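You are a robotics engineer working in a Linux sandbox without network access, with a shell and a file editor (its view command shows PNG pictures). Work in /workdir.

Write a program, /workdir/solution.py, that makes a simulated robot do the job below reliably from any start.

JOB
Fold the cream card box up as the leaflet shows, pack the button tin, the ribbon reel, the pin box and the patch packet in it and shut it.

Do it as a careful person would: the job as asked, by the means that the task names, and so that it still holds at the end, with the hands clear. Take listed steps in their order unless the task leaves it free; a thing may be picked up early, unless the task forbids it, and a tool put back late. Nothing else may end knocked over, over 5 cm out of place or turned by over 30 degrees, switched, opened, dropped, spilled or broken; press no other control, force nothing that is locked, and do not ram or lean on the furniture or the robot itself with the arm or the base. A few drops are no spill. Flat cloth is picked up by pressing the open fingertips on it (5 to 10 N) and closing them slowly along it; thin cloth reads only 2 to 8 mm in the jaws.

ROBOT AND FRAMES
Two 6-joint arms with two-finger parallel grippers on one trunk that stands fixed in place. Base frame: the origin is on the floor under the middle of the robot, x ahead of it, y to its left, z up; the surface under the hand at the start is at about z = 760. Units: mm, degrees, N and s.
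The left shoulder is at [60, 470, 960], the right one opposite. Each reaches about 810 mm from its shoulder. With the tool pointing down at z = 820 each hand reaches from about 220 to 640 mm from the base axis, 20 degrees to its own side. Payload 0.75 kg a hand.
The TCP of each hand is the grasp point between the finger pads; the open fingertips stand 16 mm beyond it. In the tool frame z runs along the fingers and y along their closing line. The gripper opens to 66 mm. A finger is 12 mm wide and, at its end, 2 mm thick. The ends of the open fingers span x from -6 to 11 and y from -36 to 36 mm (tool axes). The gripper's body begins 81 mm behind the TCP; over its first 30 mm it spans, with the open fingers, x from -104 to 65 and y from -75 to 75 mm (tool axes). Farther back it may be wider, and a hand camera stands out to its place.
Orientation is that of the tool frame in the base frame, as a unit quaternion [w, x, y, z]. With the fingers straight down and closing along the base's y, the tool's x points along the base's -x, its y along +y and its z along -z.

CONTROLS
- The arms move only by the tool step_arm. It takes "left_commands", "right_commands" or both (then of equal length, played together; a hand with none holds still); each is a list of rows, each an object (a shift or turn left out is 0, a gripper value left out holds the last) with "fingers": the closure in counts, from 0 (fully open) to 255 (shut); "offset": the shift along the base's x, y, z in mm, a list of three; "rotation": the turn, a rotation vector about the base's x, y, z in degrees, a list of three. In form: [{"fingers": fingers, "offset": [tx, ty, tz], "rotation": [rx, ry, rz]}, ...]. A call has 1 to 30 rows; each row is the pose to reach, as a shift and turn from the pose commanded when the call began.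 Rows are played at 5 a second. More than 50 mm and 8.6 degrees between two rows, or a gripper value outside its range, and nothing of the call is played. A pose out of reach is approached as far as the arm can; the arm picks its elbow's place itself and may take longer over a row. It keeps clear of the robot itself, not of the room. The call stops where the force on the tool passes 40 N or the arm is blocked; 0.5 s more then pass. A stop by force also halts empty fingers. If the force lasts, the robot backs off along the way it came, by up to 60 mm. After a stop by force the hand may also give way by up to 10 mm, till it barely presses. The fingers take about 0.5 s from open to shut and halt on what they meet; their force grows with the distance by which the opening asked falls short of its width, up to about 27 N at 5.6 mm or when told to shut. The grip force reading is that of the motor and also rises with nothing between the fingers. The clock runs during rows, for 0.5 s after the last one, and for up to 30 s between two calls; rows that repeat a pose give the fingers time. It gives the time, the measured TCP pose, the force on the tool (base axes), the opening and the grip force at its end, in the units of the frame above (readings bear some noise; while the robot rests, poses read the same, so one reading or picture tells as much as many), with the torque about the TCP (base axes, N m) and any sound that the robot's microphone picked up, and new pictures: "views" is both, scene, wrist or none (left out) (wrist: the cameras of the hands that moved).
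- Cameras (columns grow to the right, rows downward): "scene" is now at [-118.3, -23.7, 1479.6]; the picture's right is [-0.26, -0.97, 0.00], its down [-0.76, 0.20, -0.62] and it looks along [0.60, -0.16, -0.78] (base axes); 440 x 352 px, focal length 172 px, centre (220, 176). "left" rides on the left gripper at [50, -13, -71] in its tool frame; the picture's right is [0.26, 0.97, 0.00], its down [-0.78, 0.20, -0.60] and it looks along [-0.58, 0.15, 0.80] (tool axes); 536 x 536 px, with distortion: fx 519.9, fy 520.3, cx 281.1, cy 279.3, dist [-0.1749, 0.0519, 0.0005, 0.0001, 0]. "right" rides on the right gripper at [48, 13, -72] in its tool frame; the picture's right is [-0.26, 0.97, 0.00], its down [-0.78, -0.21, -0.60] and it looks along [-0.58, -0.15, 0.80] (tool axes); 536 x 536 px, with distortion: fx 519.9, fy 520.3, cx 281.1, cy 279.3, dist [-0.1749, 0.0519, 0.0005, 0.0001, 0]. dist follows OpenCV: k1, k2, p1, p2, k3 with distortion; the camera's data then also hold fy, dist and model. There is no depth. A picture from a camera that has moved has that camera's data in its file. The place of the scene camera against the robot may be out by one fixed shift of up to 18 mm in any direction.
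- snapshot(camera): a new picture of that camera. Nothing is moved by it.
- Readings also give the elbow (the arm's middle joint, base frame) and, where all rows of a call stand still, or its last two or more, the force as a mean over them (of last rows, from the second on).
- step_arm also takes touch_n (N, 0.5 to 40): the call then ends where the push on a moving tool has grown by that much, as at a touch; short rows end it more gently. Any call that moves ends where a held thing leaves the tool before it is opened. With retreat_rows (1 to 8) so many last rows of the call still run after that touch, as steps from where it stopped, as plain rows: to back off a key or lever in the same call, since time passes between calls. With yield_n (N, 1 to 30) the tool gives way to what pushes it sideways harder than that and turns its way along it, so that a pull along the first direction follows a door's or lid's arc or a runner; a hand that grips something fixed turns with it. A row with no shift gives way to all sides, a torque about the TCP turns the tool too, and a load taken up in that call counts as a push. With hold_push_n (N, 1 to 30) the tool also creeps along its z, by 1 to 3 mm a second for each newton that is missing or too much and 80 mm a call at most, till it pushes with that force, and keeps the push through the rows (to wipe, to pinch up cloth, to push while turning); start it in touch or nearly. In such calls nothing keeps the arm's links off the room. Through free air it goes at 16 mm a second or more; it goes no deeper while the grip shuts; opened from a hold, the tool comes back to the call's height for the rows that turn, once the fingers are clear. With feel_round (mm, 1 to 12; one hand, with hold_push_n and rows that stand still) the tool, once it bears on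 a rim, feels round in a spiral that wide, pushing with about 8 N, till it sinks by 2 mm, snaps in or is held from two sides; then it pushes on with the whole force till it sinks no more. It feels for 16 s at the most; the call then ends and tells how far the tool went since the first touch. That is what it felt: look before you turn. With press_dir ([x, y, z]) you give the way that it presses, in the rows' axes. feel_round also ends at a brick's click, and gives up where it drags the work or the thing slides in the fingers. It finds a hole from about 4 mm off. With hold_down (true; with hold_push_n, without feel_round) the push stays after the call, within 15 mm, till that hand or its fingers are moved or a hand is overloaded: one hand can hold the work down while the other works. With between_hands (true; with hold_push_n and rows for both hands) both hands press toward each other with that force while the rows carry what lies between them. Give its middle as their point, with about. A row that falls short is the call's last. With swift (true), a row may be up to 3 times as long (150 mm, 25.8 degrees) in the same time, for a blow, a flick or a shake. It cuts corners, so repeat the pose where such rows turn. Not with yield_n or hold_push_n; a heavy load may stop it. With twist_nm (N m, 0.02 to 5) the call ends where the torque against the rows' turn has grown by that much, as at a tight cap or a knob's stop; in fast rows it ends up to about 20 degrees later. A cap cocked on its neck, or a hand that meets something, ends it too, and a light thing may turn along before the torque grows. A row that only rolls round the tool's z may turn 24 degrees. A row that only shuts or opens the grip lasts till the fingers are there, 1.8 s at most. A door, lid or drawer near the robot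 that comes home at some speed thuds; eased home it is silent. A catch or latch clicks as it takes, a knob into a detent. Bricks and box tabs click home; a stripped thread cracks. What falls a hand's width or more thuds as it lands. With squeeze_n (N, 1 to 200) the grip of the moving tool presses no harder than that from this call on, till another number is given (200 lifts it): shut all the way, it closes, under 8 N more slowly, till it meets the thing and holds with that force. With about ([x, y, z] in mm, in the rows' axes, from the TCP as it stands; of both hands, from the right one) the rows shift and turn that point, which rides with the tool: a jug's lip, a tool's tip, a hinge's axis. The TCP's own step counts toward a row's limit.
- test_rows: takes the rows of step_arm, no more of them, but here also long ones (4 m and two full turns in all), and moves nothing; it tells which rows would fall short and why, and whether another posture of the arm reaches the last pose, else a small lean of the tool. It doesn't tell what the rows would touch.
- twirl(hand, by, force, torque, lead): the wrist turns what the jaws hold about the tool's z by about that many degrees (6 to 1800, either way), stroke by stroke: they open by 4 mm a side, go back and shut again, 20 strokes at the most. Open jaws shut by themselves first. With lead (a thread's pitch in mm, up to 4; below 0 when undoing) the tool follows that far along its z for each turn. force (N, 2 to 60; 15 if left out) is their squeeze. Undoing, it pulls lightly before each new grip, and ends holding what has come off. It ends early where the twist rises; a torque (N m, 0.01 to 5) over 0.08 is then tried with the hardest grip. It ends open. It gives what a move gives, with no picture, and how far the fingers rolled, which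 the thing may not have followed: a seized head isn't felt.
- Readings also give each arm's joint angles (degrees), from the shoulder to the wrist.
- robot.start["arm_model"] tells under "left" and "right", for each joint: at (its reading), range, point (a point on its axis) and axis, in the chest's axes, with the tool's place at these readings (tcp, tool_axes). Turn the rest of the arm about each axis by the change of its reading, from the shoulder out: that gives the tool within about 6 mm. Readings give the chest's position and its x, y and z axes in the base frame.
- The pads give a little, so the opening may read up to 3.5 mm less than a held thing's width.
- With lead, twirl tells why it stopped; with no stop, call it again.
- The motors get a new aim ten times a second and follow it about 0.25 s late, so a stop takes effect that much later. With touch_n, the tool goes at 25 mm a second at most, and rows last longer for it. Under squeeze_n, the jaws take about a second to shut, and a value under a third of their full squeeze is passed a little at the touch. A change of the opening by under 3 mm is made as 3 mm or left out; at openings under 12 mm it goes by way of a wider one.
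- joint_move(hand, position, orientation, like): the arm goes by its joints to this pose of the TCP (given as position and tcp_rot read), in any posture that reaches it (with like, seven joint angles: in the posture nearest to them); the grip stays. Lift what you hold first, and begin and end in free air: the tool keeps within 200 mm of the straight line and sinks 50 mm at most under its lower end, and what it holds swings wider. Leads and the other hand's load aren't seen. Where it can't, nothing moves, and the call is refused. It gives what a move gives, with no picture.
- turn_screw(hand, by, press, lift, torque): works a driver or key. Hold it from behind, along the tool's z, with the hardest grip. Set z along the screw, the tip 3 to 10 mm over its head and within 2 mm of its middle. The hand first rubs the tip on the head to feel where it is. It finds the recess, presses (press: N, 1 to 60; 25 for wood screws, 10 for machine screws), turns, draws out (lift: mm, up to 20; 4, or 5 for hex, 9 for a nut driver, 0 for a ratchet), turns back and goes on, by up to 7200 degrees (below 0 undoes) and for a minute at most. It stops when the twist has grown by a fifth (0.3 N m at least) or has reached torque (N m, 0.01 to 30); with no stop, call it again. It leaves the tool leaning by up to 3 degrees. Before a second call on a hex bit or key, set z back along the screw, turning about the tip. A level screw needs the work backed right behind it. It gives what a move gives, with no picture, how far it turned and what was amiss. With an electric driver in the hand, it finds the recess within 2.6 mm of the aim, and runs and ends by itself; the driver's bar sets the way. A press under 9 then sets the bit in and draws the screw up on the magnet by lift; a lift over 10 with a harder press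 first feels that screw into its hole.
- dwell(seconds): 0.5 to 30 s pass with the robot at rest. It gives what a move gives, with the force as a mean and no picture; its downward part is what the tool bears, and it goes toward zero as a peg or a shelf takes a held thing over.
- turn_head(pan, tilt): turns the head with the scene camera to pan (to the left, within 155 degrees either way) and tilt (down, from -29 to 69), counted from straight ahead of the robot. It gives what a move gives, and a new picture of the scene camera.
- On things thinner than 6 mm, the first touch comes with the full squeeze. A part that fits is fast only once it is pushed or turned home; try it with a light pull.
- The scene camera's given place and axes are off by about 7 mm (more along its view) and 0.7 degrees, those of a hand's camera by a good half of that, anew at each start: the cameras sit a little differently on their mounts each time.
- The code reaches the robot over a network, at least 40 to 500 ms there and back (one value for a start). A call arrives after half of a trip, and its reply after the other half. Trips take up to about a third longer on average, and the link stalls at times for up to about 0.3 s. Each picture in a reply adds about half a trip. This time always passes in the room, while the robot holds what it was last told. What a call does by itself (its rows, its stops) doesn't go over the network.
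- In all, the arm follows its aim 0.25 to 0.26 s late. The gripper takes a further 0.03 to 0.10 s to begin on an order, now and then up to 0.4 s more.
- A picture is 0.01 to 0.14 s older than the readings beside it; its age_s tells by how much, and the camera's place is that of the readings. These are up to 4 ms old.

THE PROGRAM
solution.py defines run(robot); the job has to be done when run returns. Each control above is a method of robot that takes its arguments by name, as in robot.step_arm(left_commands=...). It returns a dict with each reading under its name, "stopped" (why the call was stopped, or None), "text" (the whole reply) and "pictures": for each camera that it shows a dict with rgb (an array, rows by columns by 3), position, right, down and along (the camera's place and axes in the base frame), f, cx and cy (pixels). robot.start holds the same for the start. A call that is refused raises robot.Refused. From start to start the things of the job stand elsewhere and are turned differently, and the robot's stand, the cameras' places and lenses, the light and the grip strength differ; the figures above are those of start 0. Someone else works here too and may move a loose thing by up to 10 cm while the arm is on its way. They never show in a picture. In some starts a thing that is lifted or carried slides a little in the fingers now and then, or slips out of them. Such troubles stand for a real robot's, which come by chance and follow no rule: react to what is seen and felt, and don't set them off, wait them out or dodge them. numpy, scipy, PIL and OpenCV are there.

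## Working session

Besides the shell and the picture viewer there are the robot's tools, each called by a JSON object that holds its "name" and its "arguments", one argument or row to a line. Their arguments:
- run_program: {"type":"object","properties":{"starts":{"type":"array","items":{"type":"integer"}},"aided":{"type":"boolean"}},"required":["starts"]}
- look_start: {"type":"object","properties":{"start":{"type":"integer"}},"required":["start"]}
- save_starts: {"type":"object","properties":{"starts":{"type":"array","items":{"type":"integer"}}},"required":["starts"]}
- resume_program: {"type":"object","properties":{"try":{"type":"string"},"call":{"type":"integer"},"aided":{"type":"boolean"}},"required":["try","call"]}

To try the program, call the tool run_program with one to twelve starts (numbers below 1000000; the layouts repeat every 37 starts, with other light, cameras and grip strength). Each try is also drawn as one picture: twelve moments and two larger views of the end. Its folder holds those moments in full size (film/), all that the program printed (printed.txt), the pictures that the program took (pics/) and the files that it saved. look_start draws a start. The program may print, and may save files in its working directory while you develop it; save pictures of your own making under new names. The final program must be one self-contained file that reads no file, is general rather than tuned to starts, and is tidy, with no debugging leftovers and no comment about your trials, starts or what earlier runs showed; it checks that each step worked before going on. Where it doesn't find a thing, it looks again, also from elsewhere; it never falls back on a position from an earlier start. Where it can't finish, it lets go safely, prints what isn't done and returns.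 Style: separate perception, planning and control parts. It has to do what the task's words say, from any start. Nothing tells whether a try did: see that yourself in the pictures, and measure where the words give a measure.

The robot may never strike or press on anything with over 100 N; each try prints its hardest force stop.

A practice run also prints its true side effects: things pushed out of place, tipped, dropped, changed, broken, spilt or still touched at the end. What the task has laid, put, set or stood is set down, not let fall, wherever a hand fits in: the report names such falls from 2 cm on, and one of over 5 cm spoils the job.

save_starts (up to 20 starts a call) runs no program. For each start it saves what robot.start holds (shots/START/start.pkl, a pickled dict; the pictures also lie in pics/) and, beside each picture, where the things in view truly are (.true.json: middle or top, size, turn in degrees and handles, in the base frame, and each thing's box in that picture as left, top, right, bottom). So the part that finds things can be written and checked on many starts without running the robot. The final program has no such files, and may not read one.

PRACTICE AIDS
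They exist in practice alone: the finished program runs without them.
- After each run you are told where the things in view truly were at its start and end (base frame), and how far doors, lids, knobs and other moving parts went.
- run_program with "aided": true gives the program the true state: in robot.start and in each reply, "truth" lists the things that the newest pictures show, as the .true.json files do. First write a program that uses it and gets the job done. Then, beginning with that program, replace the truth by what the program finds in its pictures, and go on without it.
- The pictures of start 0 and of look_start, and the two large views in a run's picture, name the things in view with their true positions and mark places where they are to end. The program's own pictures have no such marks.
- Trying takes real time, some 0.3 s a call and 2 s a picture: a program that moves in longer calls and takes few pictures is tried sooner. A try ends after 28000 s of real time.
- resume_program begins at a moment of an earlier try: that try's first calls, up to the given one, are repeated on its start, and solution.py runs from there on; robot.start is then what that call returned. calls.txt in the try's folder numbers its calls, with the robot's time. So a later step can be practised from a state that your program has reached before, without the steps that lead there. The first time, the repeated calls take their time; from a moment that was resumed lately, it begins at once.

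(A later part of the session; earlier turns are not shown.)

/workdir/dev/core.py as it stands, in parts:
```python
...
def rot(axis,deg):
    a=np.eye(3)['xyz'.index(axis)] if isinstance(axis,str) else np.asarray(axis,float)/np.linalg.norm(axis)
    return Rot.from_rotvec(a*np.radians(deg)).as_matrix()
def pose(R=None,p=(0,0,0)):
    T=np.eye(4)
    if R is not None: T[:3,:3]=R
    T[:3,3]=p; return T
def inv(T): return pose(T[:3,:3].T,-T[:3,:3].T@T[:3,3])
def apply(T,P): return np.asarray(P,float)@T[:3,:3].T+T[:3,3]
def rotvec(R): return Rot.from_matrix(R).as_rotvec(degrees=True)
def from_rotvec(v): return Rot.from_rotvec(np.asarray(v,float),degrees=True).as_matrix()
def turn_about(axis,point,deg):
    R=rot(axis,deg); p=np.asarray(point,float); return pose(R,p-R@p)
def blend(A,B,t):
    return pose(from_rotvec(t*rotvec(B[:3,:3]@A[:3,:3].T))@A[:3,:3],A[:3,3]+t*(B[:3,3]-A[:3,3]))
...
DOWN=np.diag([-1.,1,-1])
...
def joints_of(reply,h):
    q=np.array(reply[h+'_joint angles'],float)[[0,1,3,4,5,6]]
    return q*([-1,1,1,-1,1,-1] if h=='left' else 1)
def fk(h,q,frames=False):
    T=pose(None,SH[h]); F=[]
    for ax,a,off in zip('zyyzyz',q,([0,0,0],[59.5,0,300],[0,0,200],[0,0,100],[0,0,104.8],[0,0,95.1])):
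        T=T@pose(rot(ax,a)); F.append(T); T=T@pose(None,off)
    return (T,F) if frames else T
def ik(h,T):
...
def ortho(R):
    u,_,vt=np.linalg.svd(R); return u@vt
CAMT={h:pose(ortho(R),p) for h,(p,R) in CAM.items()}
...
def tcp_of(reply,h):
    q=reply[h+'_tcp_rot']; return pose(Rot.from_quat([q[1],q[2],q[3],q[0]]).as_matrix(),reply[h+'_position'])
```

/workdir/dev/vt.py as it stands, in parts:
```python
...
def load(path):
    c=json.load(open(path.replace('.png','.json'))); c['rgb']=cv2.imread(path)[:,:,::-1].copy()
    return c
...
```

View /workdir/v/a.png

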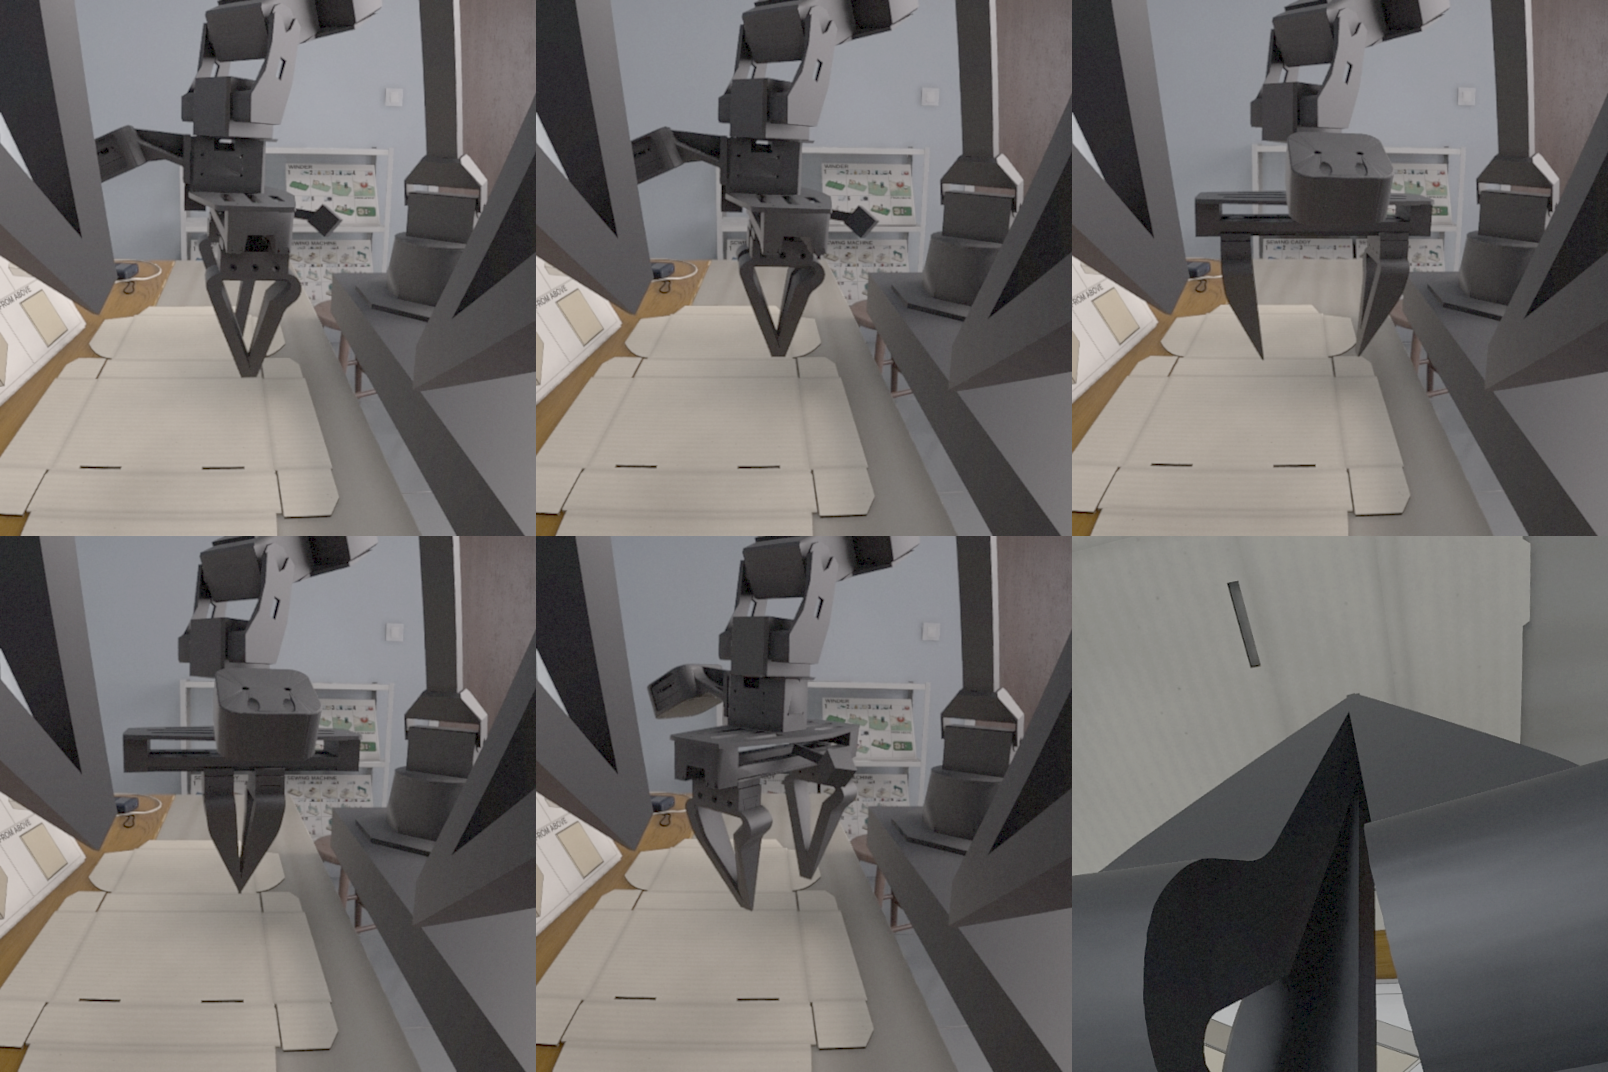

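```bash
cd /workdir; cat > dev/vision.py <<'EOF'
from scipy.optimize import least_squares
THICK=3.0
def mirror(P): return [(-x,y) for x,y in P][::-1]
def both(P): return list(P)+mirror(P)
SIDE=[(96.5,-88.4),(147.3,-88.4),(147.3,88.4),(96.5,88.4)]
EAR_F=[(99.6,88.4),(145.6,88.4),(145.6,127.5),(135.4,148),(99.6,148)]
EAR_B=[(99.6,-146),(135.4,-146),(145.6,-126.7),(145.6,-88.4),(99.6,-88.4)]
WING=[(91.5,-309.4),(135.1,-291.8),(135,-195.4),(127.5,-180),(118.5,-166),(109,-156),(100,-150),(91.5,-148.5)]
# name: parent, point on the crease, direction away from the parent, outline
PANELS={'base':(None,None,None,both([(96.5,-91.5),(96.5,91.5)])),
 'side+':('base',(96.5,0),(1,0),SIDE),'side-':('base',(-96.5,0),(-1,0),mirror(SIDE)),
 'fear+':('side+',(122,88.4),(0,1),EAR_F),'fear-':('side-',(-122,88.4),(0,1),mirror(EAR_F)),
 'bear+':('side+',(122,-88.4),(0,-1),EAR_B),'bear-':('side-',(-122,-88.4),(0,-1),mirror(EAR_B)),
 'front':('base',(0,91.5),(0,1),both([(97.5,91.5),(97.5,142.6)])),
 'top':('front',(0,142.6),(0,1),both([(94,142.6),(94,149.3)])),
 'inner':('top',(0,149.3),(0,1),both([(94,149.3),(91.6,198.4),(71,198.4),(69,201.3),(38,201.3),(36,198.4)])),
 'back':('base',(0,-91.5),(0,-1),both([(96.5,-142.7),(96.5,-91.5)])),
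 'lid':('back',(0,-142.7),(0,-1),both([(92.9,-316),(92.9,-142.7)])),
 'wing+':('lid',(91.5,-230),(1,0),WING),'wing-':('lid',(-91.5,-230),(-1,0),mirror(WING)),
 'flap':('lid',(0,-316),(0,-1),both([(75.1,-358.6),(87.5,-316)]))}
NAMES=list(PANELS); HINGES=NAMES[1:]
SLOTS=[[(35,82.6),(35,87),(71.2,87),(71.2,82.6)]]; SLOTS.append(mirror(SLOTS[0]))
def frames(ang):
    F={'base':np.eye(4)}
    for n in HINGES:
        par,p,d,_=PANELS[n]
        F[n]=F[par]@turn_about((d[1],-d[0],0),(p[0],p[1],THICK/2),ang.get(n,0.))
    return F
def inside(poly,x,y):
    res=np.zeros(np.shape(x),bool)
    for (x0,y0),(x1,y1) in zip(poly,poly[1:]+poly[:1]):
        if y0!=y1: res^=((y0>y)!=(y1>y))&(x<x0+(y-y0)*(x1-x0)/(y1-y0))
    return res
def outline_samples(step=5.):
    rows=[]
    for k,n in enumerate(NAMES):
        for poly in [PANELS[n][3]]+(SLOTS if n=='base' else []):
            for a,b in zip(poly,poly[1:]+poly[:1]):
                a,b=np.array(a,float),np.array(b,float); L=np.linalg.norm(b-a)
                if L<4: continue
                t=(b-a)/L; nrm=np.array([t[1],-t[0]]); m=max(1,int(L/step))
                for s in (np.arange(m)+.5)/m:
                    p=a+s*(b-a); q=p+0.5*nrm
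                    joined=any(inside(PANELS[o][3],*q) for o in NAMES if o!=n and (PANELS[o][0]==n or PANELS[n][0]==o))
                    near=any(inside(PANELS[o][3],*(p+4.2*nrm)) for o in NAMES if o!=n) or poly is not PANELS[n][3]
                    rows.append((k,*p,*nrm,joined,near))
    return np.array(rows,float)
EDGE=outline_samples()
class View:
    def __init__(s,pic,hand=None,gap=66.):
        s.f=np.array([pic['f'],pic.get('fy',pic['f'])]); s.c=np.array([pic['cx'],pic['cy']]); s.dist=np.array(pic.get('dist',np.zeros(5)))
        s.T=pose(ortho(np.array([pic['right'],pic['down'],pic['along']],float).T),pic['position'])
        s.rgb=np.ascontiguousarray(pic['rgb']); s.h,s.w=s.rgb.shape[:2]; s.hand=hand; s.gap=gap
        s.lum=np.log(s.rgb.astype(np.float32)@np.float32([.35,.45,.2])+12)
        s.free=np.zeros((s.h,s.w),np.uint8); s.free[3:-3,3:-3]=1
        if hand:
            for sg in (1,-1):
                P=apply(inv(CAMT[hand]),finger_points(sg,gap)); P=P[P[:,2]>3]
                uv=np.clip(s.c+s.f*P[:,:2]/P[:,2:],-3000,3000)
                m=np.zeros_like(s.free); cv2.fillConvexPoly(m,cv2.convexHull(uv.astype(np.int32)),1)
                s.free[cv2.dilate(m,np.ones((31,31),np.uint8))>0]=0
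        s._g={}
    def pix(s,X):
        z=np.maximum(X[...,2],1.); x=X[...,0]/z; y=X[...,1]/z; k1,k2,p1,p2,k3=s.dist
        r2=np.minimum(x*x+y*y,1.2); k=1+k1*r2+k2*r2*r2
        return np.stack([x*k+2*p1*x*y+p2*(r2+2*x*x),y*k+p1*(r2+2*y*y)+2*p2*x*y],-1)*s.f+s.c
    def rays(s,uv):
        K=np.array([[s.f[0],0,s.c[0]],[0,s.f[1],s.c[1]],[0,0,1]])
        n=cv2.undistortPoints(np.asarray(uv,float).reshape(-1,1,2),K,s.dist.astype(float)).reshape(-1,2)
        return np.c_[n,np.ones(len(n))]
    def ok(s,uv):
        u=np.clip(np.rint(uv[...,0]),0,s.w-1).astype(int); v=np.clip(np.rint(uv[...,1]),0,s.h-1).astype(int)
        return s.free[v,u]>0
    def grad(s,sig):
        if sig not in s._g:
            b=cv2.GaussianBlur(s.lum,(0,0),sig)
            s._g[sig]=np.dstack([cv2.Sobel(b,cv2.CV_32F,1,0),cv2.Sobel(b,cv2.CV_32F,0,1)])*(sig*2.5/8)
        return s._g[sig]
    def slope(s,uv,n,sig):
        uv=uv.astype(np.float32); g=cv2.remap(s.grad(sig),uv[...,0],uv[...,1],cv2.INTER_LINEAR)
        return (g*n).sum(-1)
def finger_points(sg,gap):
    P=[]
    for h in np.linspace(0,62,12):
        for x in (-2.5-0.42*h,9.5+0.42*h):
            for y in (0.03*h,2+0.42*h): P.append((x,sg*(gap/2+y),16-h))
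    return np.array(P)
def flat_edges():
    E=EDGE[EDGE[:,5]==0]
    return np.c_[E[:,1:3],np.full(len(E),THICK)],np.c_[E[:,3:5],np.zeros(len(E))],E[:,6]>0
def image_edges(view,C,P,N):
    """C: box -> camera.  Pixels of the edge points, and outward normals in the picture."""
    X=apply(C,P); uv=view.pix(X); t=view.pix(X+np.cross([0,0,1.],N)@C[:3,:3].T)-uv; o=view.pix(X+N@C[:3,:3].T)-uv
    n=np.c_[t[:,1],-t[:,0]]; n/=np.linalg.norm(n,axis=1,keepdims=True)+1e-9
    n*=np.sign((n*o).sum(1))[:,None]
    return uv,n,view.ok(uv)&(X[:,2]>30)
def search_flat(view,B,reach,turn,step,sig):
    """Best shift and turn of the flat blank on the table, about the guess B (box -> base)."""
    P,N,near=flat_edges(); P,N=P[~near][::2],N[~near][::2]; best=(-1e9,None); W=inv(view.T)
    g=np.arange(-reach,reach+.1,step); D=np.stack(np.meshgrid(g,g,[0.]),-1).reshape(-1,3)
    for a in np.arange(-turn,turn+.1,step/3.):
        Ba=B@turn_about('z',(0,-60,0),a); C=W@Ba; _,n,_=image_edges(view,C,P,N)
        uv=view.pix(apply(C,P)[None]+(D@W[:3,:3].T)[:,None])
        sc=(np.clip(-view.slope(uv,n,sig),-.1,.25)*view.ok(uv)).sum(1); k=sc.argmax()
        if sc[k]>best[0]: best=(sc[k],pose(None,D[k])@Ba)
    return best[1],best[0]
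def match(view,uv,n,reach,sig=1.0):
    d=np.arange(-reach,reach+.01,.5); s=-view.slope(uv[:,None]+d[None,:,None]*n[:,None],n[:,None],sig)
    w=np.clip(s,0,None)**.5*np.exp(-.5*(d/(.8*reach))**2); w[:,1:-1]*=(s[:,1:-1]>=s[:,:-2])&(s[:,1:-1]>s[:,2:]); w[:,[0,-1]]=0
    k=np.clip(w.argmax(1),1,len(d)-2); i=np.arange(len(k)); a,b,c=s[i,k-1],s[i,k],s[i,k+1]
    off=d[k]+.25*(a-c)/np.minimum(a-2*b+c,-1e-6)
    return off,np.where(w[i,k]>0,b,0)
def twist(x,about): 
    R=from_rotvec(x[:3]); return pose(R,about-R@about+x[3:6])
def fit_flat(view,C,prior=(3.,15.)):
    P,N,near=flat_edges(); C0=C; x=np.zeros(6); about=np.array([0,0,90.])
    for reach in (10,6,4,2.5,2):
        uv,n,ok=image_edges(view,twist(x,about)@C0,P,N)
        if reach>5: ok&=~near
        off,st=match(view,uv,n,reach); good=ok&(st>.04)
        if good.sum()<10: return None
        tgt=(uv+off[:,None]*n)[good]; Pg=P[good]; ng=n[good]
        def res(x): return np.r_[((view.pix(apply(twist(x,about)@C0,Pg))-tgt)*ng).sum(1),.2*x[:3]/prior[0],.2*x[3:]/prior[1]]
        sol=least_squares(res,x,loss='cauchy',f_scale=reach/4); x=sol.x
    r=sol.fun[:-6]; cov=np.linalg.inv(sol.jac.T@sol.jac)
    return twist(x,about)@C0,dict(n=int(ok.sum()),inl=int((abs(r)<1).sum()),rms=float(np.sqrt(np.mean(np.minimum(r*r,1)))),sd=np.sqrt(np.diag(cov)))
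def draw(view,C,ang={},gamma=.6):
    im=(255*(view.rgb/255.)**gamma).astype(np.uint8).copy(); F=frames(ang)
    for k,nm in enumerate(NAMES):
        E=EDGE[EDGE[:,0]==k]; X=apply(C@F[nm],np.c_[E[:,1:3],np.full(len(E),THICK)]); uv=view.pix(X)
        for p,o,z in zip(uv,view.ok(uv),X[:,2]):
            if z>20 and abs(p).max()<2000: cv2.circle(im,tuple(int(v*16) for v in p),14,(255,0,0) if o else (0,0,255),-1,cv2.LINE_AA,4)
    return im
EOF
cat > dev/e2.py <<'EOF'
import pickle
LOG=open('log.txt','w')
def log(*a): print(*a,file=LOG,flush=True)
class Arm:
    def __init__(s,robot,name):
        s.r=robot; s.n=name; s.cmd=tcp_of(robot.start,name)
    def go(s,T,views='none',f=None,step=40,**k):
        d=T[:3,3]-s.cmd[:3,3]; rv=rotvec(T[:3,:3]@s.cmd[:3,:3].T)
        n=int(max(1,np.ceil(np.linalg.norm(d)/step),np.ceil(np.linalg.norm(rv)/8)))
        rows=[dict(offset=list(d*(i+1)/n),rotation=list(rv*(i+1)/n)) for i in range(n)]
        if f is not None:
            for r in rows: r['fingers']=f
        rows+= [rows[-1]]*3
        o=s.r.step_arm(**{s.n+'_commands':rows},views=views,**k)
        s.cmd=T; M=tcp_of(o,s.n)
        log(s.n,'cmd',T[:3,3],'err',M[:3,3]-T[:3,3],rotvec(M[:3,:3]@T[:3,:3].T),o[s.n+'_wrist_force'],o['stopped'],joints_of(o,s.n)-ik(s.n,T))
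        return o
def run(robot):
    R=Arm(robot,'right')
    b=[t for t in robot.start['truth'] if t['name']=='cream card box'][0]
    B=pose(rot('z',b['yaw']-180),[*b['centre'][:2],760])
    rng=np.random.default_rng(1); data=[]
    for i in range(36):
        yaw=70*np.sin(i*0.35)+20
        while True:
            Rm=rot('x',rng.uniform(-35,35))@rot('y',rng.uniform(-25,35))@rot('z',yaw)@DOWN
            al=(Rm@CAMT['right'][:3,:3])[:,2]
            if al[2]>-.6: continue
            tgt=apply(B,[rng.uniform(-40,40),rng.uniform(-200,80),0]); d=rng.uniform(230,400)
            T=pose(Rm@CAMT['right'][:3,:3],tgt-al*d)@inv(CAMT['right']); q=ik('right',T)
            if q is not None and q[4]>25 and q[4]<120 and q[2]>25 and T[2,3]>860 and T[0,3]<B[0,3]+60 and T[0,3]>240 and abs(q[5])<160 and T[1,3]<-130: break
        o=R.go(T,views='wrist'); o['cmd']=T; data.append(o)
    pickle.dump((B,data),open('data.pkl','wb'))
EOF
cat dev/core.py dev/e2.py > solution.py
```

```text
(no output)
```

{"name": "run_program", "arguments": {
  "starts": [19,21],
  "aided": true
}}

```text
start 19: the program ran to its end; ended at 87 s after 36 calls; force stops 0; side effects: none; picture: runs/006_start19/film.png
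truly, at the start (base frame, mm): cream card box middle [395.0, -300.0, 761.0], turned 180.0 degrees; button tin middle [425.0, 136.0, 774.0], turned -106.0 degrees; cream card box inside top [395.0, -302.0, 763.0], turned 180.0 degrees; ribbon reel middle [319.0, 77.0, 774.0], turned -106.0 degrees; pin box middle [402.0, 53.0, 773.0], turned -106.0 degrees; patch packet middle [342.0, 160.0, 774.0], turned -106.0 degrees; cream card box left side middle [517.0, -300.0, 761.0], turned to -0.0 degrees (shut 90.0, open 0.0); cream card box front wall middle [395.0, -183.0, 761.0], turned to -0.0 degrees (shut 90.0, open 0.0); cream card box back wall middle [395.0, -418.0, 761.0], turned to -0.0 degrees (shut 90.0, open 0.0); cream card box left front ear middle [517.0, -183.0, 761.0], turned to -0.0 degrees (shut 90.0, open 0.0); cream card box wall top middle [395.0, -154.0, 761.0], turned to 0.0 degrees (shut 90.0, open 0.0); cream card box left back ear middle [517.0, -417.0, 761.0], turned to 0.0 degrees (shut 90.0, open 0.0); cream card box right side middle [273.0, -300.0, 761.0], turned to 0.0 degrees (shut 90.0, open 0.0); leaflet middle [673.0, -370.0, 893.0], turned -97.0 degrees; cream card box inner wall middle [395.0, -126.0, 761.0], turned to 0.0 degrees (shut 90.0, open 0.0); wooden tray middle [372.0, 107.0, 766.0], turned -106.0 degrees
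truly, at the end (base frame, mm): cream card box middle [395.0, -300.0, 761.0], turned 180.0 degrees; button tin middle [425.0, 136.0, 774.0], turned -106.0 degrees; cream card box inside top [395.0, -302.0, 763.0], turned 180.0 degrees; ribbon reel middle [319.0, 77.0, 774.0], turned -106.0 degrees; pin box middle [402.0, 53.0, 773.0], turned -106.0 degrees; patch packet middle [342.0, 160.0, 774.0], turned -106.0 degrees; cream card box back wall middle [395.0, -418.0, 761.0], turned to -0.0 degrees (shut 90.0, open 0.0); cream card box right back ear middle [273.0, -417.0, 761.0], turned to 0.0 degrees (shut 90.0, open 0.0); cream card box right side middle [273.0, -300.0, 761.0], turned to 0.0 degrees (shut 90.0, open 0.0); wooden tray middle [372.0, 107.0, 766.0], turned -106.0 degrees; cream card box lid middle [395.0, -530.0, 761.0], turned to 0.0 degrees (shut 90.0, open 0.0); cream card box right lid wing middle [283.0, -533.0, 761.0], turned to 0.0 degrees (shut 90.0, open 0.0); cream card box left back ear middle [517.0, -417.0, 761.0], turned to 0.0 degrees (shut 90.0, open 0.0); cream card box left side middle [517.0, -300.0, 761.0], turned to -0.0 degrees (shut 90.0, open 0.0); cream card box front wall middle [395.0, -183.0, 761.0], turned to -0.0 degrees (shut 90.0, open 0.0); cream card box right front ear middle [273.0, -183.0, 761.0], turned to -0.0 degrees (shut 90.0, open 0.0)
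truly, parts that move: cream card box left side turns from 90 (shut) to 0 (open) degrees: -0 at the start, -0 to -0 on the way, -0 at the end; cream card box front wall turns from 90 (shut) to 0 (open) degrees: -0 at the start, -0 to -0 on the way, -0 at the end; cream card box back wall turns from 90 (shut) to 0 (open) degrees: -0 at the start, -0 to -0 on the way, -0 at the end; cream card box left front ear turns from 90 (shut) to 0 (open) degrees: -0 at the start, -0 to -0 on the way, -0 at the end; cream card box wall top turns from 90 (shut) to 0 (open) degrees: 0 at the start, 0 to 0 on the way, 0 at the end; cream card box left back ear turns from 90 (shut) to 0 (open) degrees: 0 at the start, 0 to 0 on the way, 0 at the end; cream card box right side turns from 90 (shut) to 0 (open) degrees: 0 at the start, 0 to 0 on the way, 0 at the end; cream card box inner wall turns from 90 (shut) to 0 (open) degrees: 0 at the start, 0 to 0 on the way, 0 at the end

start 21: the program ran to its end; ended at 102 s after 36 calls; force stops 0; side effects: none; picture: runs/006_start21/film.png
truly, at the start (base frame, mm): cream card box middle [445.0, -350.0, 761.0], turned 180.0 degrees; button tin middle [398.0, 31.0, 774.0], turned 96.0 degrees; cream card box inside top [445.0, -352.0, 763.0], turned 180.0 degrees; ribbon reel middle [475.0, 126.0, 774.0], turned 96.0 degrees; pin box middle [390.0, 117.0, 773.0], turned 96.0 degrees; patch packet middle [484.0, 40.0, 774.0], turned 96.0 degrees; wooden tray middle [437.0, 78.0, 766.0], turned 96.0 degrees; cream card box front wall middle [445.0, -233.0, 761.0], turned to -0.0 degrees (shut 90.0, open 0.0); cream card box wall top middle [445.0, -204.0, 761.0], turned to 0.0 degrees (shut 90.0, open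 0.0); cream card box inner wall middle [445.0, -176.0, 761.0], turned to 0.0 degrees (shut 90.0, open 0.0); cream card box right front ear middle [323.0, -233.0, 761.0], turned to -0.0 degrees (shut 90.0, open 0.0); cream card box right side middle [323.0, -350.0, 761.0], turned to 0.0 degrees (shut 90.0, open 0.0); cream card box left front ear middle [567.0, -233.0, 761.0], turned to -0.0 degrees (shut 90.0, open 0.0); cream card box left side middle [567.0, -350.0, 761.0], turned to -0.0 degrees (shut 90.0, open 0.0); cream card box back wall middle [445.0, -468.0, 761.0], turned to -0.0 degrees (shut 90.0, open 0.0); cream card box right back ear middle [323.0, -467.0, 761.0], turned to 0.0 degrees (shut 90.0, open 0.0)
truly, at the end (base frame, mm): cream card box middle [445.0, -350.0, 761.0], turned 180.0 degrees; button tin middle [398.0, 31.0, 774.0], turned 96.0 degrees; cream card box inside top [445.0, -352.0, 763.0], turned 180.0 degrees; ribbon reel middle [475.0, 126.0, 774.0], turned 96.0 degrees; pin box middle [390.0, 117.0, 773.0], turned 96.0 degrees; patch packet middle [484.0, 40.0, 774.0], turned 96.0 degrees; cream card box right front ear middle [323.0, -233.0, 761.0], turned to -0.0 degrees (shut 90.0, open 0.0); cream card box right side middle [323.0, -350.0, 761.0], turned to 0.0 degrees (shut 90.0, open 0.0); cream card box front wall middle [445.0, -233.0, 761.0], turned to -0.0 degrees (shut 90.0, open 0.0); cream card box wall top middle [445.0, -204.0, 761.0], turned to 0.0 degrees (shut 90.0, open 0.0); cream card box inner wall middle [445.0, -176.0, 761.0], turned to 0.0 degrees (shut 90.0, open 0.0); cream card box right back ear middle [323.0, -467.0, 761.0], turned to 0.0 degrees (shut 90.0, open 0.0); wooden tray middle [437.0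, 78.0, 766.0], turned 96.0 degrees; cream card box left front ear middle [567.0, -233.0, 761.0], turned to -0.0 degrees (shut 90.0, open 0.0); cream card box back wall middle [445.0, -468.0, 761.0], turned to -0.0 degrees (shut 90.0, open 0.0); cream card box left side middle [567.0, -350.0, 761.0], turned to -0.0 degrees (shut 90.0, open 0.0)
truly, parts that move: cream card box front wall turns from 90 (shut) to 0 (open) degrees: -0 at the start, -0 to -0 on the way, -0 at the end; cream card box wall top turns from 90 (shut) to 0 (open) degrees: 0 at the start, 0 to 0 on the way, 0 at the end; cream card box inner wall turns from 90 (shut) to 0 (open) degrees: 0 at the start, 0 to 0 on the way, 0 at the end; cream card box right front ear turns from 90 (shut) to 0 (open) degrees: -0 at the start, -0 to -0 on the way, -0 at the end; cream card box right side turns from 90 (shut) to 0 (open) degrees: 0 at the start, 0 to 0 on the way, 0 at the end; cream card box left front ear turns from 90 (shut) to 0 (open) degrees: -0 at the start, -0 to -0 on the way, -0 at the end; cream card box left side turns from 90 (shut) to 0 (open) degrees: -0 at the start, -0 to -0 on the way, -0 at the end; cream card box back wall turns from 90 (shut) to 0 (open) degrees: -0 at the start, -0 to -0 on the way, -0 at the end
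```

```bash
cd /workdir; cat > dev/cal1.py <<'EOF'
import pickle,time
exec(open('dev/core.py').read()); exec(open('dev/vision.py').read())
for run in ('006_start19','006_start21'):
    B,data=pickle.load(open(f'runs/{run}/data.pkl','rb')); out=[]; ims=[]
    for i,o in enumerate(data):
        v=View(o['pictures']['right'],'right'); t0=time.time()
        B1,sc=search_flat(v,B,36,7,4,4.)
        C,info=fit_flat(v,inv(v.T)@B1)
        Tt=B@inv(C)@inv(CAMT['right']); M=tcp_of(o,'right'); D=inv(M)@Tt
        q=joints_of(o,'right')
        if run.endswith('19') and i%2==0: print(i,info['inl'],info['n'],'%.2f'%info['rms'],'dp',Tt[:3,3]-M[:3,3],'dr tool',rotvec(D[:3,:3]),'dq',ik('right',Tt)-q,'q',np.round(q),'%.1fs'%(time.time()-t0), 'q-cmd',q-ik('right',o['cmd']))
        out.append(dict(q=q,M=M,Tt=Tt,info=info,cam=v.T,cmd=o['cmd'],Ct=B@inv(C))); ims.append(draw(v,C))
    pickle.dump(out,open(f'dev/{run}.pkl','wb'))
cv2.imwrite('v/a.png',np.vstack([np.hstack(ims[0:3]),np.hstack(ims[13:16])])[:,:,::-1])
EOF
python3 dev/cal1.py
```

```text
0 158 160 0.36 dp [ 3.2 -1.3 -8.9] dr tool [ 1.3 -0.8 -4.8] dq [ 0.2  0.6  0.4 -1.4 -1.6 -5. ] q [ 29.  21.  87.  16. 100.   8.] 0.1s q-cmd [-0.1 -0.7  0.5  0.1 -0.   0.4]
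2 160 169 0.37 dp [ 2.9  3.1 -5.2] dr tool [ 1.   1.6 -5.8] dq [ 1.7  0.7 -0.1 -1.5 -1.7 -3.5] q [ -1.   0. 128.  21.  63. -79.] 0.1s q-cmd [-0.4  0.7 -0.9  0.8  1.8 -0.5]
4 107 121 0.44 dp [ 5.   8.6 -2.4] dr tool [ 1.7  0.7 -5.9] dq [ 1.9  1.  -0.3 -2.4 -1.  -2.3] q [ 22.  -4. 130. -25.  48. -54.] 0.1s q-cmd [-0.7 -0.8 -0.   2.2  1.1 -2.5]
6 257 261 0.33 dp [ 3.4  3.2 -3.6] dr tool [ 0.9  2.  -5.4] dq [ 2.3  0.2  0.4 -1.9 -1.6 -2.5] q [ -6. -18. 123.   3.  79. -87.] 0.1s q-cmd [-0.4  1.  -1.4  1.   1.4 -0.7]
8 229 235 0.32 dp [ 1.8  2.3 -5.7] dr tool [ 1.2  2.2 -4.6] dq [ 1.5 -0.2  0.8 -1.6 -1.9 -3.5] q [-34.  11.  98.  10.  97. -81.] 0.1s q-cmd [-0.2  0.2 -0.4  1.   1.4 -0.1]
10 187 195 0.32 dp [ 3.4 -2.1 -1.9] dr tool [-0.2 -1.8 -4.5] dq [ 0.1 -0.6  1.3 -1.4 -1.8 -4.7] q [ 54.  47.  59.  -9. 110.  61.] 0.1s q-cmd [ 0.3 -0.9  1.5 -0.5 -0.7 -0.7]
12 215 217 0.31 dp [-1.1 -2.  -8.3] dr tool [-0.1 -1.4 -4.3] dq [ 0.2 -2.1  4.9 -2.  -3.3 -6. ] q [ 28.  46.  35.  26. 119.  75.] 0.1s q-cmd [ 0.1  0.8 -1.8 -0.6  1.1  0.6]
14 153 153 0.26 dp [ 2.4 -0.4  0.4] dr tool [-1.6  0.1 -5.8] dq [-0.2 -0.8  1.  -0.9 -1.6 -5.4] q [ 61.  -5. 125. -24.  58. 121.] 0.1s q-cmd [ 0.8 -0.3  0.2 -1.   1.2  1. ]
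16 165 165 0.27 dp [ 2.9 -3.8 -3.6] dr tool [ 0.3 -1.7 -5. ] dq [ 0.1 -0.   0.7 -1.6 -1.4 -4.8] q [26. 20. 95. -5. 91. 54.] 0.1s q-cmd [ 0.3 -0.8  0.6 -0.1 -0.1 -0. ]
18 134 137 0.29 dp [ 4.6 -1.4 -3.1] dr tool [ 1.5  0.7 -6.1] dq [ 1.2  1.1 -0.7 -1.8 -1.1 -3.8] q [ -7. -14. 144.  22.  50. -42.] 0.1s q-cmd [-0.4 -1.4 -0.3  0.3  1.5 -0.2]
20 179 185 0.34 dp [ 3.   2.3 -7.4] dr tool [ 1.6  1.3 -5. ] dq [ 1.2  0.6  0.3 -1.4 -1.8 -3.9] q [ 10.  10. 101.   6.  93. -56.] 0.1s q-cmd [-0.5  0.8  0.1  1.   0.5 -0.4]
22 271 274 0.33 dp [ 0.9  4.3 -3.2] dr tool [-0.4  2.4 -5. ] dq [ 1.8 -0.8  1.2 -1.8 -1.7 -3.3] q [ -31.    6.  104.    9.   84. -123.] 0.1s q-cmd [-0.1  0.3 -0.4  0.3  1.8  0.2]
24 160 163 0.36 dp [ 4.1  3.4 -6.5] dr tool [ 1.2  1.8 -5. ] dq [ 1.6  0.8  0.1 -1.4 -1.5 -3.4] q [  6.   8. 105.  -6.  90. -71.] 0.1s q-cmd [-0.6 -0.1 -0.   0.9  1.  -0.7]
26 154 156 0.28 dp [ 3.6  0.6 -6.8] dr tool [ 1.5  1.3 -5.3] dq [ 1.3  0.8 -0.  -1.5 -1.8 -3.9] q [ -6.  -2. 120.  20.  78. -58.] 0.1s q-cmd [-0.5 -0.4  0.1  0.4  1.  -0.7]
28 71 74 0.27 dp [ 3.2 -4.1 -5.9] dr tool [ 1.1 -1.  -5.7] dq [-0.1  0.4  0.4 -1.4 -1.3 -5.6] q [ 23.  16. 103.  10.  80.  24.] 0.1s q-cmd [ 0.1 -0.9  0.9 -0.2 -0.   0.2]
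30 91 92 0.30 dp [-0.8 -2.8 -8.9] dr tool [ 1.7 -1.3 -4.2] dq [ 0.6  0.3  0.8 -2.  -1.6 -4.5] q [ -6.  17.  94.  18. 103.  28.] 0.1s q-cmd [-0.  -0.7  0.5 -0.1 -0.1  0.6]
32 95 95 0.27 dp [ 0.9 -4.4 -3.1] dr tool [ 0.5 -0.8 -6.2] dq [-0.3  0.5  0.2 -1.1 -1.  -5.6] q [ -2. -18. 147.  21.  37.  34.] 0.1s q-cmd [ 0.7 -0.6 -0.4 -1.7  0.8  2.4]
34 128 129 0.30 dp [ 0.  -2.5 -9.1] dr tool [ 2.2 -0.2 -4.6] dq [ 0.7  0.5  0.5 -1.8 -1.7 -4.6] q [-20.   8. 106.  21.  96.  -6.] 0.1s q-cmd [-0.2 -1.1  0.   0.3 -0.2  0.8]
```

View /workdir/v/a.png

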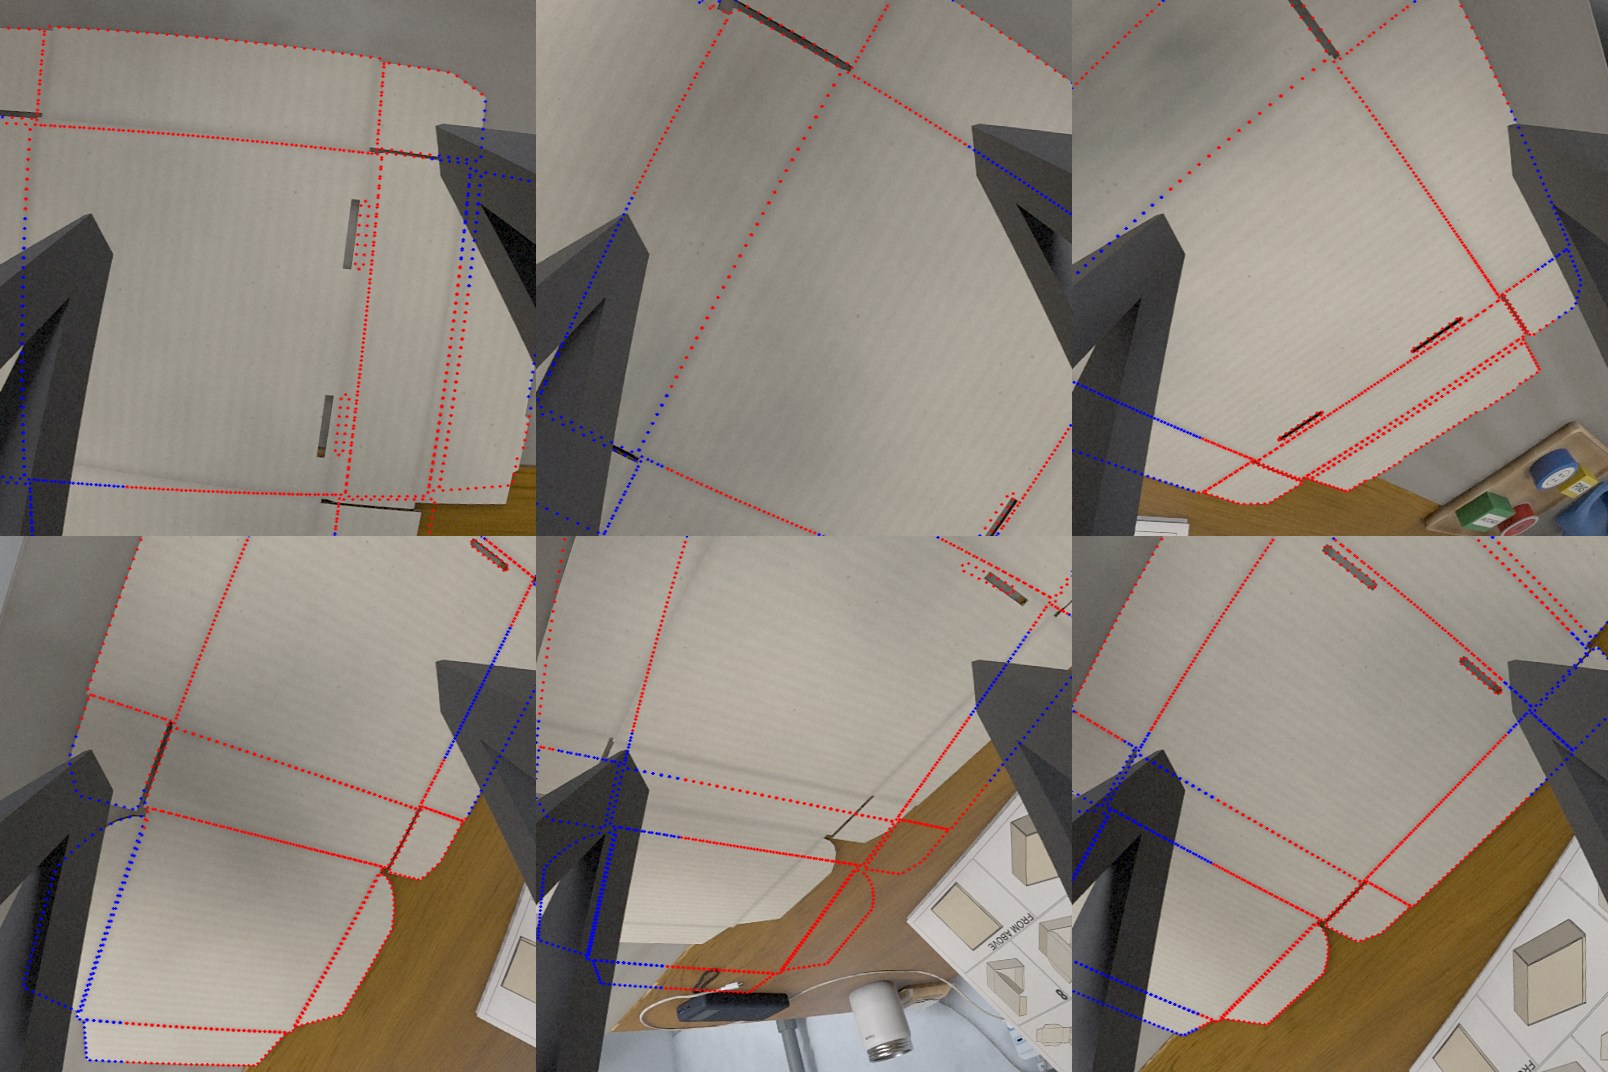

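```bash
cd /workdir; cat > dev/cal2.py <<'EOF'
import pickle,time
exec(open('dev/core.py').read()); exec(open('dev/vision.py').read())
np.set_printoptions(precision=2)
def grav(q):
    T,F=fk('right',q,True); tq=[]
    ms=[(1,[20,0,200],.8),(2,[0,0,100],.33),(3,[0,0,60],.4),(4,[0,0,45],.12),(5,[-15,0,-20+35],.75)]
    for j in range(6):
        ax=F[j][:3,'xyz'.index('zyyzyz'[j])]; t=0
        for k,c,m in ms:
            if k>=j: t+=np.cross(apply(F[k],c)-F[j][:3,3],[0,0,-9.81e-3*m])@ax
        tq.append(t)
    return np.array(tq)
for run in ('006_start19','006_start21'):
    B,data=pickle.load(open(f'runs/{run}/data.pkl','rb'))
    out=pickle.load(open(f'dev/{run}.pkl','rb'))
    P,N,near=flat_edges()
    views=[View(o['pictures']['right'],'right') for o in data]
    good=[i for i,o in enumerate(out) if o['info']['inl']>.9*o['info']['n']]
    Q=[ik('right',o['M']) for o in out]; G=[grav(q) for q in Q]
    prev=[Q[0]]+Q[:-1]; S=[np.sign(q-p) for q,p in zip(Q,prev)]
    def model(x,i,mode):
        dq=x[:6].copy()
        if 'g' in mode: dq+=x[18:24]*G[i]
        if 's' in mode: dq+=x[24:30]*np.tanh(G[i]/.03)
        if 'b' in mode: dq+=x[30:36]*S[i]
        if 'k' in mode: dq+=x[36:42]*(Q[i]-np.mean(Q,0))/57
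        return twist(x[12:18],np.array([400,-300,760.]))@fk('right',Q[i]+dq)@CAMT['right']@twist(x[6:12],np.zeros(3))
    for it in range(2):
      for mode in (['g'] if it==0 else ['','g','gs','gb','gk','gsb','gsbk']):
        def res(x):
            r=[]
            for i in good:
                Cm=model(x,i,mode); Ct=out[i]['Ct']; D=inv(Cm)@Ct
                sd=np.maximum(out[i]['info']['sd'],0)
                E=inv(Ct)@Cm; a=np.array([0,0,90.])
                e=np.r_[rotvec(E[:3,:3]),apply(E,a)-a]
                r+=list(e/np.hypot(sd*.5,[.1,.1,.1,.4,.4,.4]))
            return np.r_[r,x[:6]/3,x[6:9]/.5,x[9:12]/3,x[12:15]/[.02,.02,.2],x[15:18]/.3,x[18:]/3]
        s=least_squares(res,np.zeros(42),loss='soft_l1')
        e=[]
        for i in good:
            E=inv(out[i]['Ct'])@model(s.x,i,mode); a=np.array([0,0,90.]); e.append(np.r_[rotvec(E[:3,:3]),apply(E,a)-a])
        print(run,mode,len(good),'cost %.0f'%s.cost,'med abs',np.median(np.abs(e),0)*1.48)
        if it and mode in('g','gsbk'): print(s.x.reshape(-1,6))
      if it==0:
        for i,v in enumerate(views):
            C,info=fit_flat(v,inv(model(s.x,i,'g'))@B,prior=(3,15)); out[i]['Ct']=B@inv(C); out[i]['info']=info
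        good=[i for i,o in enumerate(out) if o['info']['inl']>.88*o['info']['n']]
EOF
python3 dev/cal2.py
```

```text
006_start19 g 31 cost 78 med abs [0.17 0.13 0.09 0.61 0.52 0.34]
006_start19  36 cost 94 med abs [0.17 0.15 0.1  0.73 0.64 0.28]
006_start19 g 36 cost 89 med abs [0.17 0.16 0.09 0.68 0.51 0.28]
[[ 0.94 -0.22  0.12 -1.57 -1.03 -4.46]
 [ 0.29 -0.03 -0.05 -2.13  2.71  5.51]
 [-0.01  0.02 -0.4  -0.87 -0.07  0.06]
 [ 0.    0.02  0.02  0.38  0.04  0.37]
 [ 0.    0.    0.    0.    0.    0.  ]
 [ 0.    0.    0.    0.    0.    0.  ]
 [ 0.    0.    0.    0.    0.    0.  ]]
006_start19 gs 36 cost 88 med abs [0.18 0.18 0.08 0.63 0.5  0.28]
006_start19 gb 36 cost 88 med abs [0.18 0.14 0.09 0.57 0.57 0.28]
006_start19 gk 36 cost 83 med abs [0.18 0.15 0.08 0.58 0.54 0.29]
006_start19 gsb 36 cost 87 med abs [0.17 0.17 0.08 0.55 0.57 0.3 ]
006_start19 gsbk 36 cost 82 med abs [0.16 0.16 0.09 0.49 0.5  0.38]
[[ 0.94 -0.45  0.56 -1.54 -0.93 -4.43]
 [ 0.25 -0.   -0.04 -2.03  2.89  5.28]
 [-0.01  0.01 -0.38 -0.28 -0.03 -0.05]
 [-0.    0.14 -0.22  0.52  0.89 -0.75]
 [-0.   -0.45  0.56  0.07 -0.02  0.02]
 [ 0.02  0.   -0.01  0.01 -0.01  0.03]
 [ 0.03 -0.74 -0.12  0.28  0.4  -0.02]]
006_start21 g 14 cost 63 med abs [0.12 0.1  0.1  0.93 0.7  0.36]
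006_start21  34 cost 106 med abs [0.12 0.1  0.08 0.75 0.63 0.45]
006_start21 g 34 cost 105 med abs [0.12 0.09 0.08 0.71 0.63 0.44]
[[ 2.03 -0.05  0.05 -4.76  0.69 -0.55]
 [-0.33  0.2   0.07  2.24 -0.13  4.77]
 [-0.38  0.   -0.62  4.9   0.32 -0.57]
 [ 0.   -0.    0.02  0.1  -0.04 -0.69]
 [ 0.    0.    0.    0.    0.    0.  ]
 [ 0.    0.    0.    0.    0.    0.  ]
 [ 0.    0.    0.    0.    0.    0.  ]]
006_start21 gs 34 cost 105 med abs [0.13 0.09 0.08 0.72 0.71 0.41]
006_start21 gb 34 cost 103 med abs [0.13 0.1  0.09 0.67 0.62 0.34]
006_start21 gk 34 cost 102 med abs [0.13 0.12 0.08 0.65 0.59 0.44]
006_start21 gsb 34 cost 103 med abs [0.13 0.11 0.08 0.62 0.62 0.37]
006_start21 gsbk 34 cost 100 med abs [0.15 0.11 0.07 0.52 0.59 0.38]
[[ 2.04 -0.14 -0.02 -4.75  0.7  -0.54]
 [-0.38  0.2   0.07  2.21 -0.1   4.74]
 [-0.37  0.   -0.61  4.43  0.32 -0.4 ]
 [-0.    0.06  0.02  0.42 -0.04 -1.74]
 [-0.   -0.14 -0.02  0.04  0.01  0.03]
 [ 0.01 -0.03 -0.01  0.01  0.02 -0.01]
 [-0.12 -0.25  0.12  0.34  0.13 -0.07]]
```

```bash
cd /workdir; cat > dev/e3.py <<'EOF'
import pickle
LOG=open('log.txt','w')
def log(*a): print(*a,file=LOG,flush=True)
class Arm:
    def __init__(s,robot,name):
        s.r=robot; s.n=name; s.cmd=tcp_of(robot.start,name)
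    def rows(s,Ts,**k):
        rows=[dict(offset=list(T[:3,3]-s.cmd[:3,3]),rotation=list(rotvec(T[:3,:3]@s.cmd[:3,:3].T))) for T in Ts]
        o=s.r.step_arm(**{s.n+'_commands':rows},**k); s.cmd=Ts[-1]; return o
    def go(s,T,step=40,hold=0,**k):
        d=T[:3,3]-s.cmd[:3,3]; rv=rotvec(T[:3,:3]@s.cmd[:3,:3].T)
        n=int(max(1,np.ceil(np.linalg.norm(d)/step),np.ceil(np.linalg.norm(rv)/step*5)))
        return s.rows([blend(s.cmd,T,(i+1)/n) for i in range(n)]+[T]*hold,**k)
def run(robot):
    np.set_printoptions(precision=2)
    R=Arm(robot,'right'); import time; t0=time.time()
    T0=pose(rot('z',90)@DOWN,[350,-300,820]); R.go(T0,hold=3); q0=ik('right',T0)
    for j in range(6):
        out=[]
        for a in list(np.arange(.5,3.1,.5))+[5,4.5,4,3.5,3,2.5,2,1.5,0,-3,0]:
            a=a*(.5 if j<3 else 1)
            q=q0.copy(); q[j]+=a; o=R.go(fk('right',q),step=8); qm=ik('right',tcp_of(o,'right'))
            out.append((a,qm[j]-q0[j],np.linalg.norm(o['right_wrist_force'])))
        log('joint',j); log(np.array(out).T[:2]); 
    log('time',time.time()-t0,o['time_s'])
    for d in ([30,0,0],[0,0,0],[0,30,0],[0,0,0],[0,0,30],[0,0,0],[-30,0,0],[0,0,0]):
        T=pose(None,d)@T0; o=R.go(T,step=4); e1=ik('right',tcp_of(o,'right'))-ik('right',T); p=tcp_of(o,'right')[:3,3]-T[:3,3]
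        o=robot.dwell(seconds=2); log(d,e1,p,ik('right',tcp_of(o,'right'))-ik('right',T),o['right_wrist_force'])
    # press on the bare table
    T0=pose(rot('z',90)@DOWN,[330,-80,800]); R.go(T0)
    for z in list(range(790,764,-2))+list(range(766,790,4)):
        T=T0.copy(); T[2,3]=z; o=R.go(T,step=4,hold=2); log(z,tcp_of(o,'right')[:3,3],o.get('right_mean force'),ik('right',tcp_of(o,'right'))-ik('right',T),o['stopped'])
EOF
sed -i 's/\[330,-80,800\]/[300,-60,800]/' dev/e3.py; cat dev/core.py dev/e3.py > solution.py
```

```text
(no output)
```

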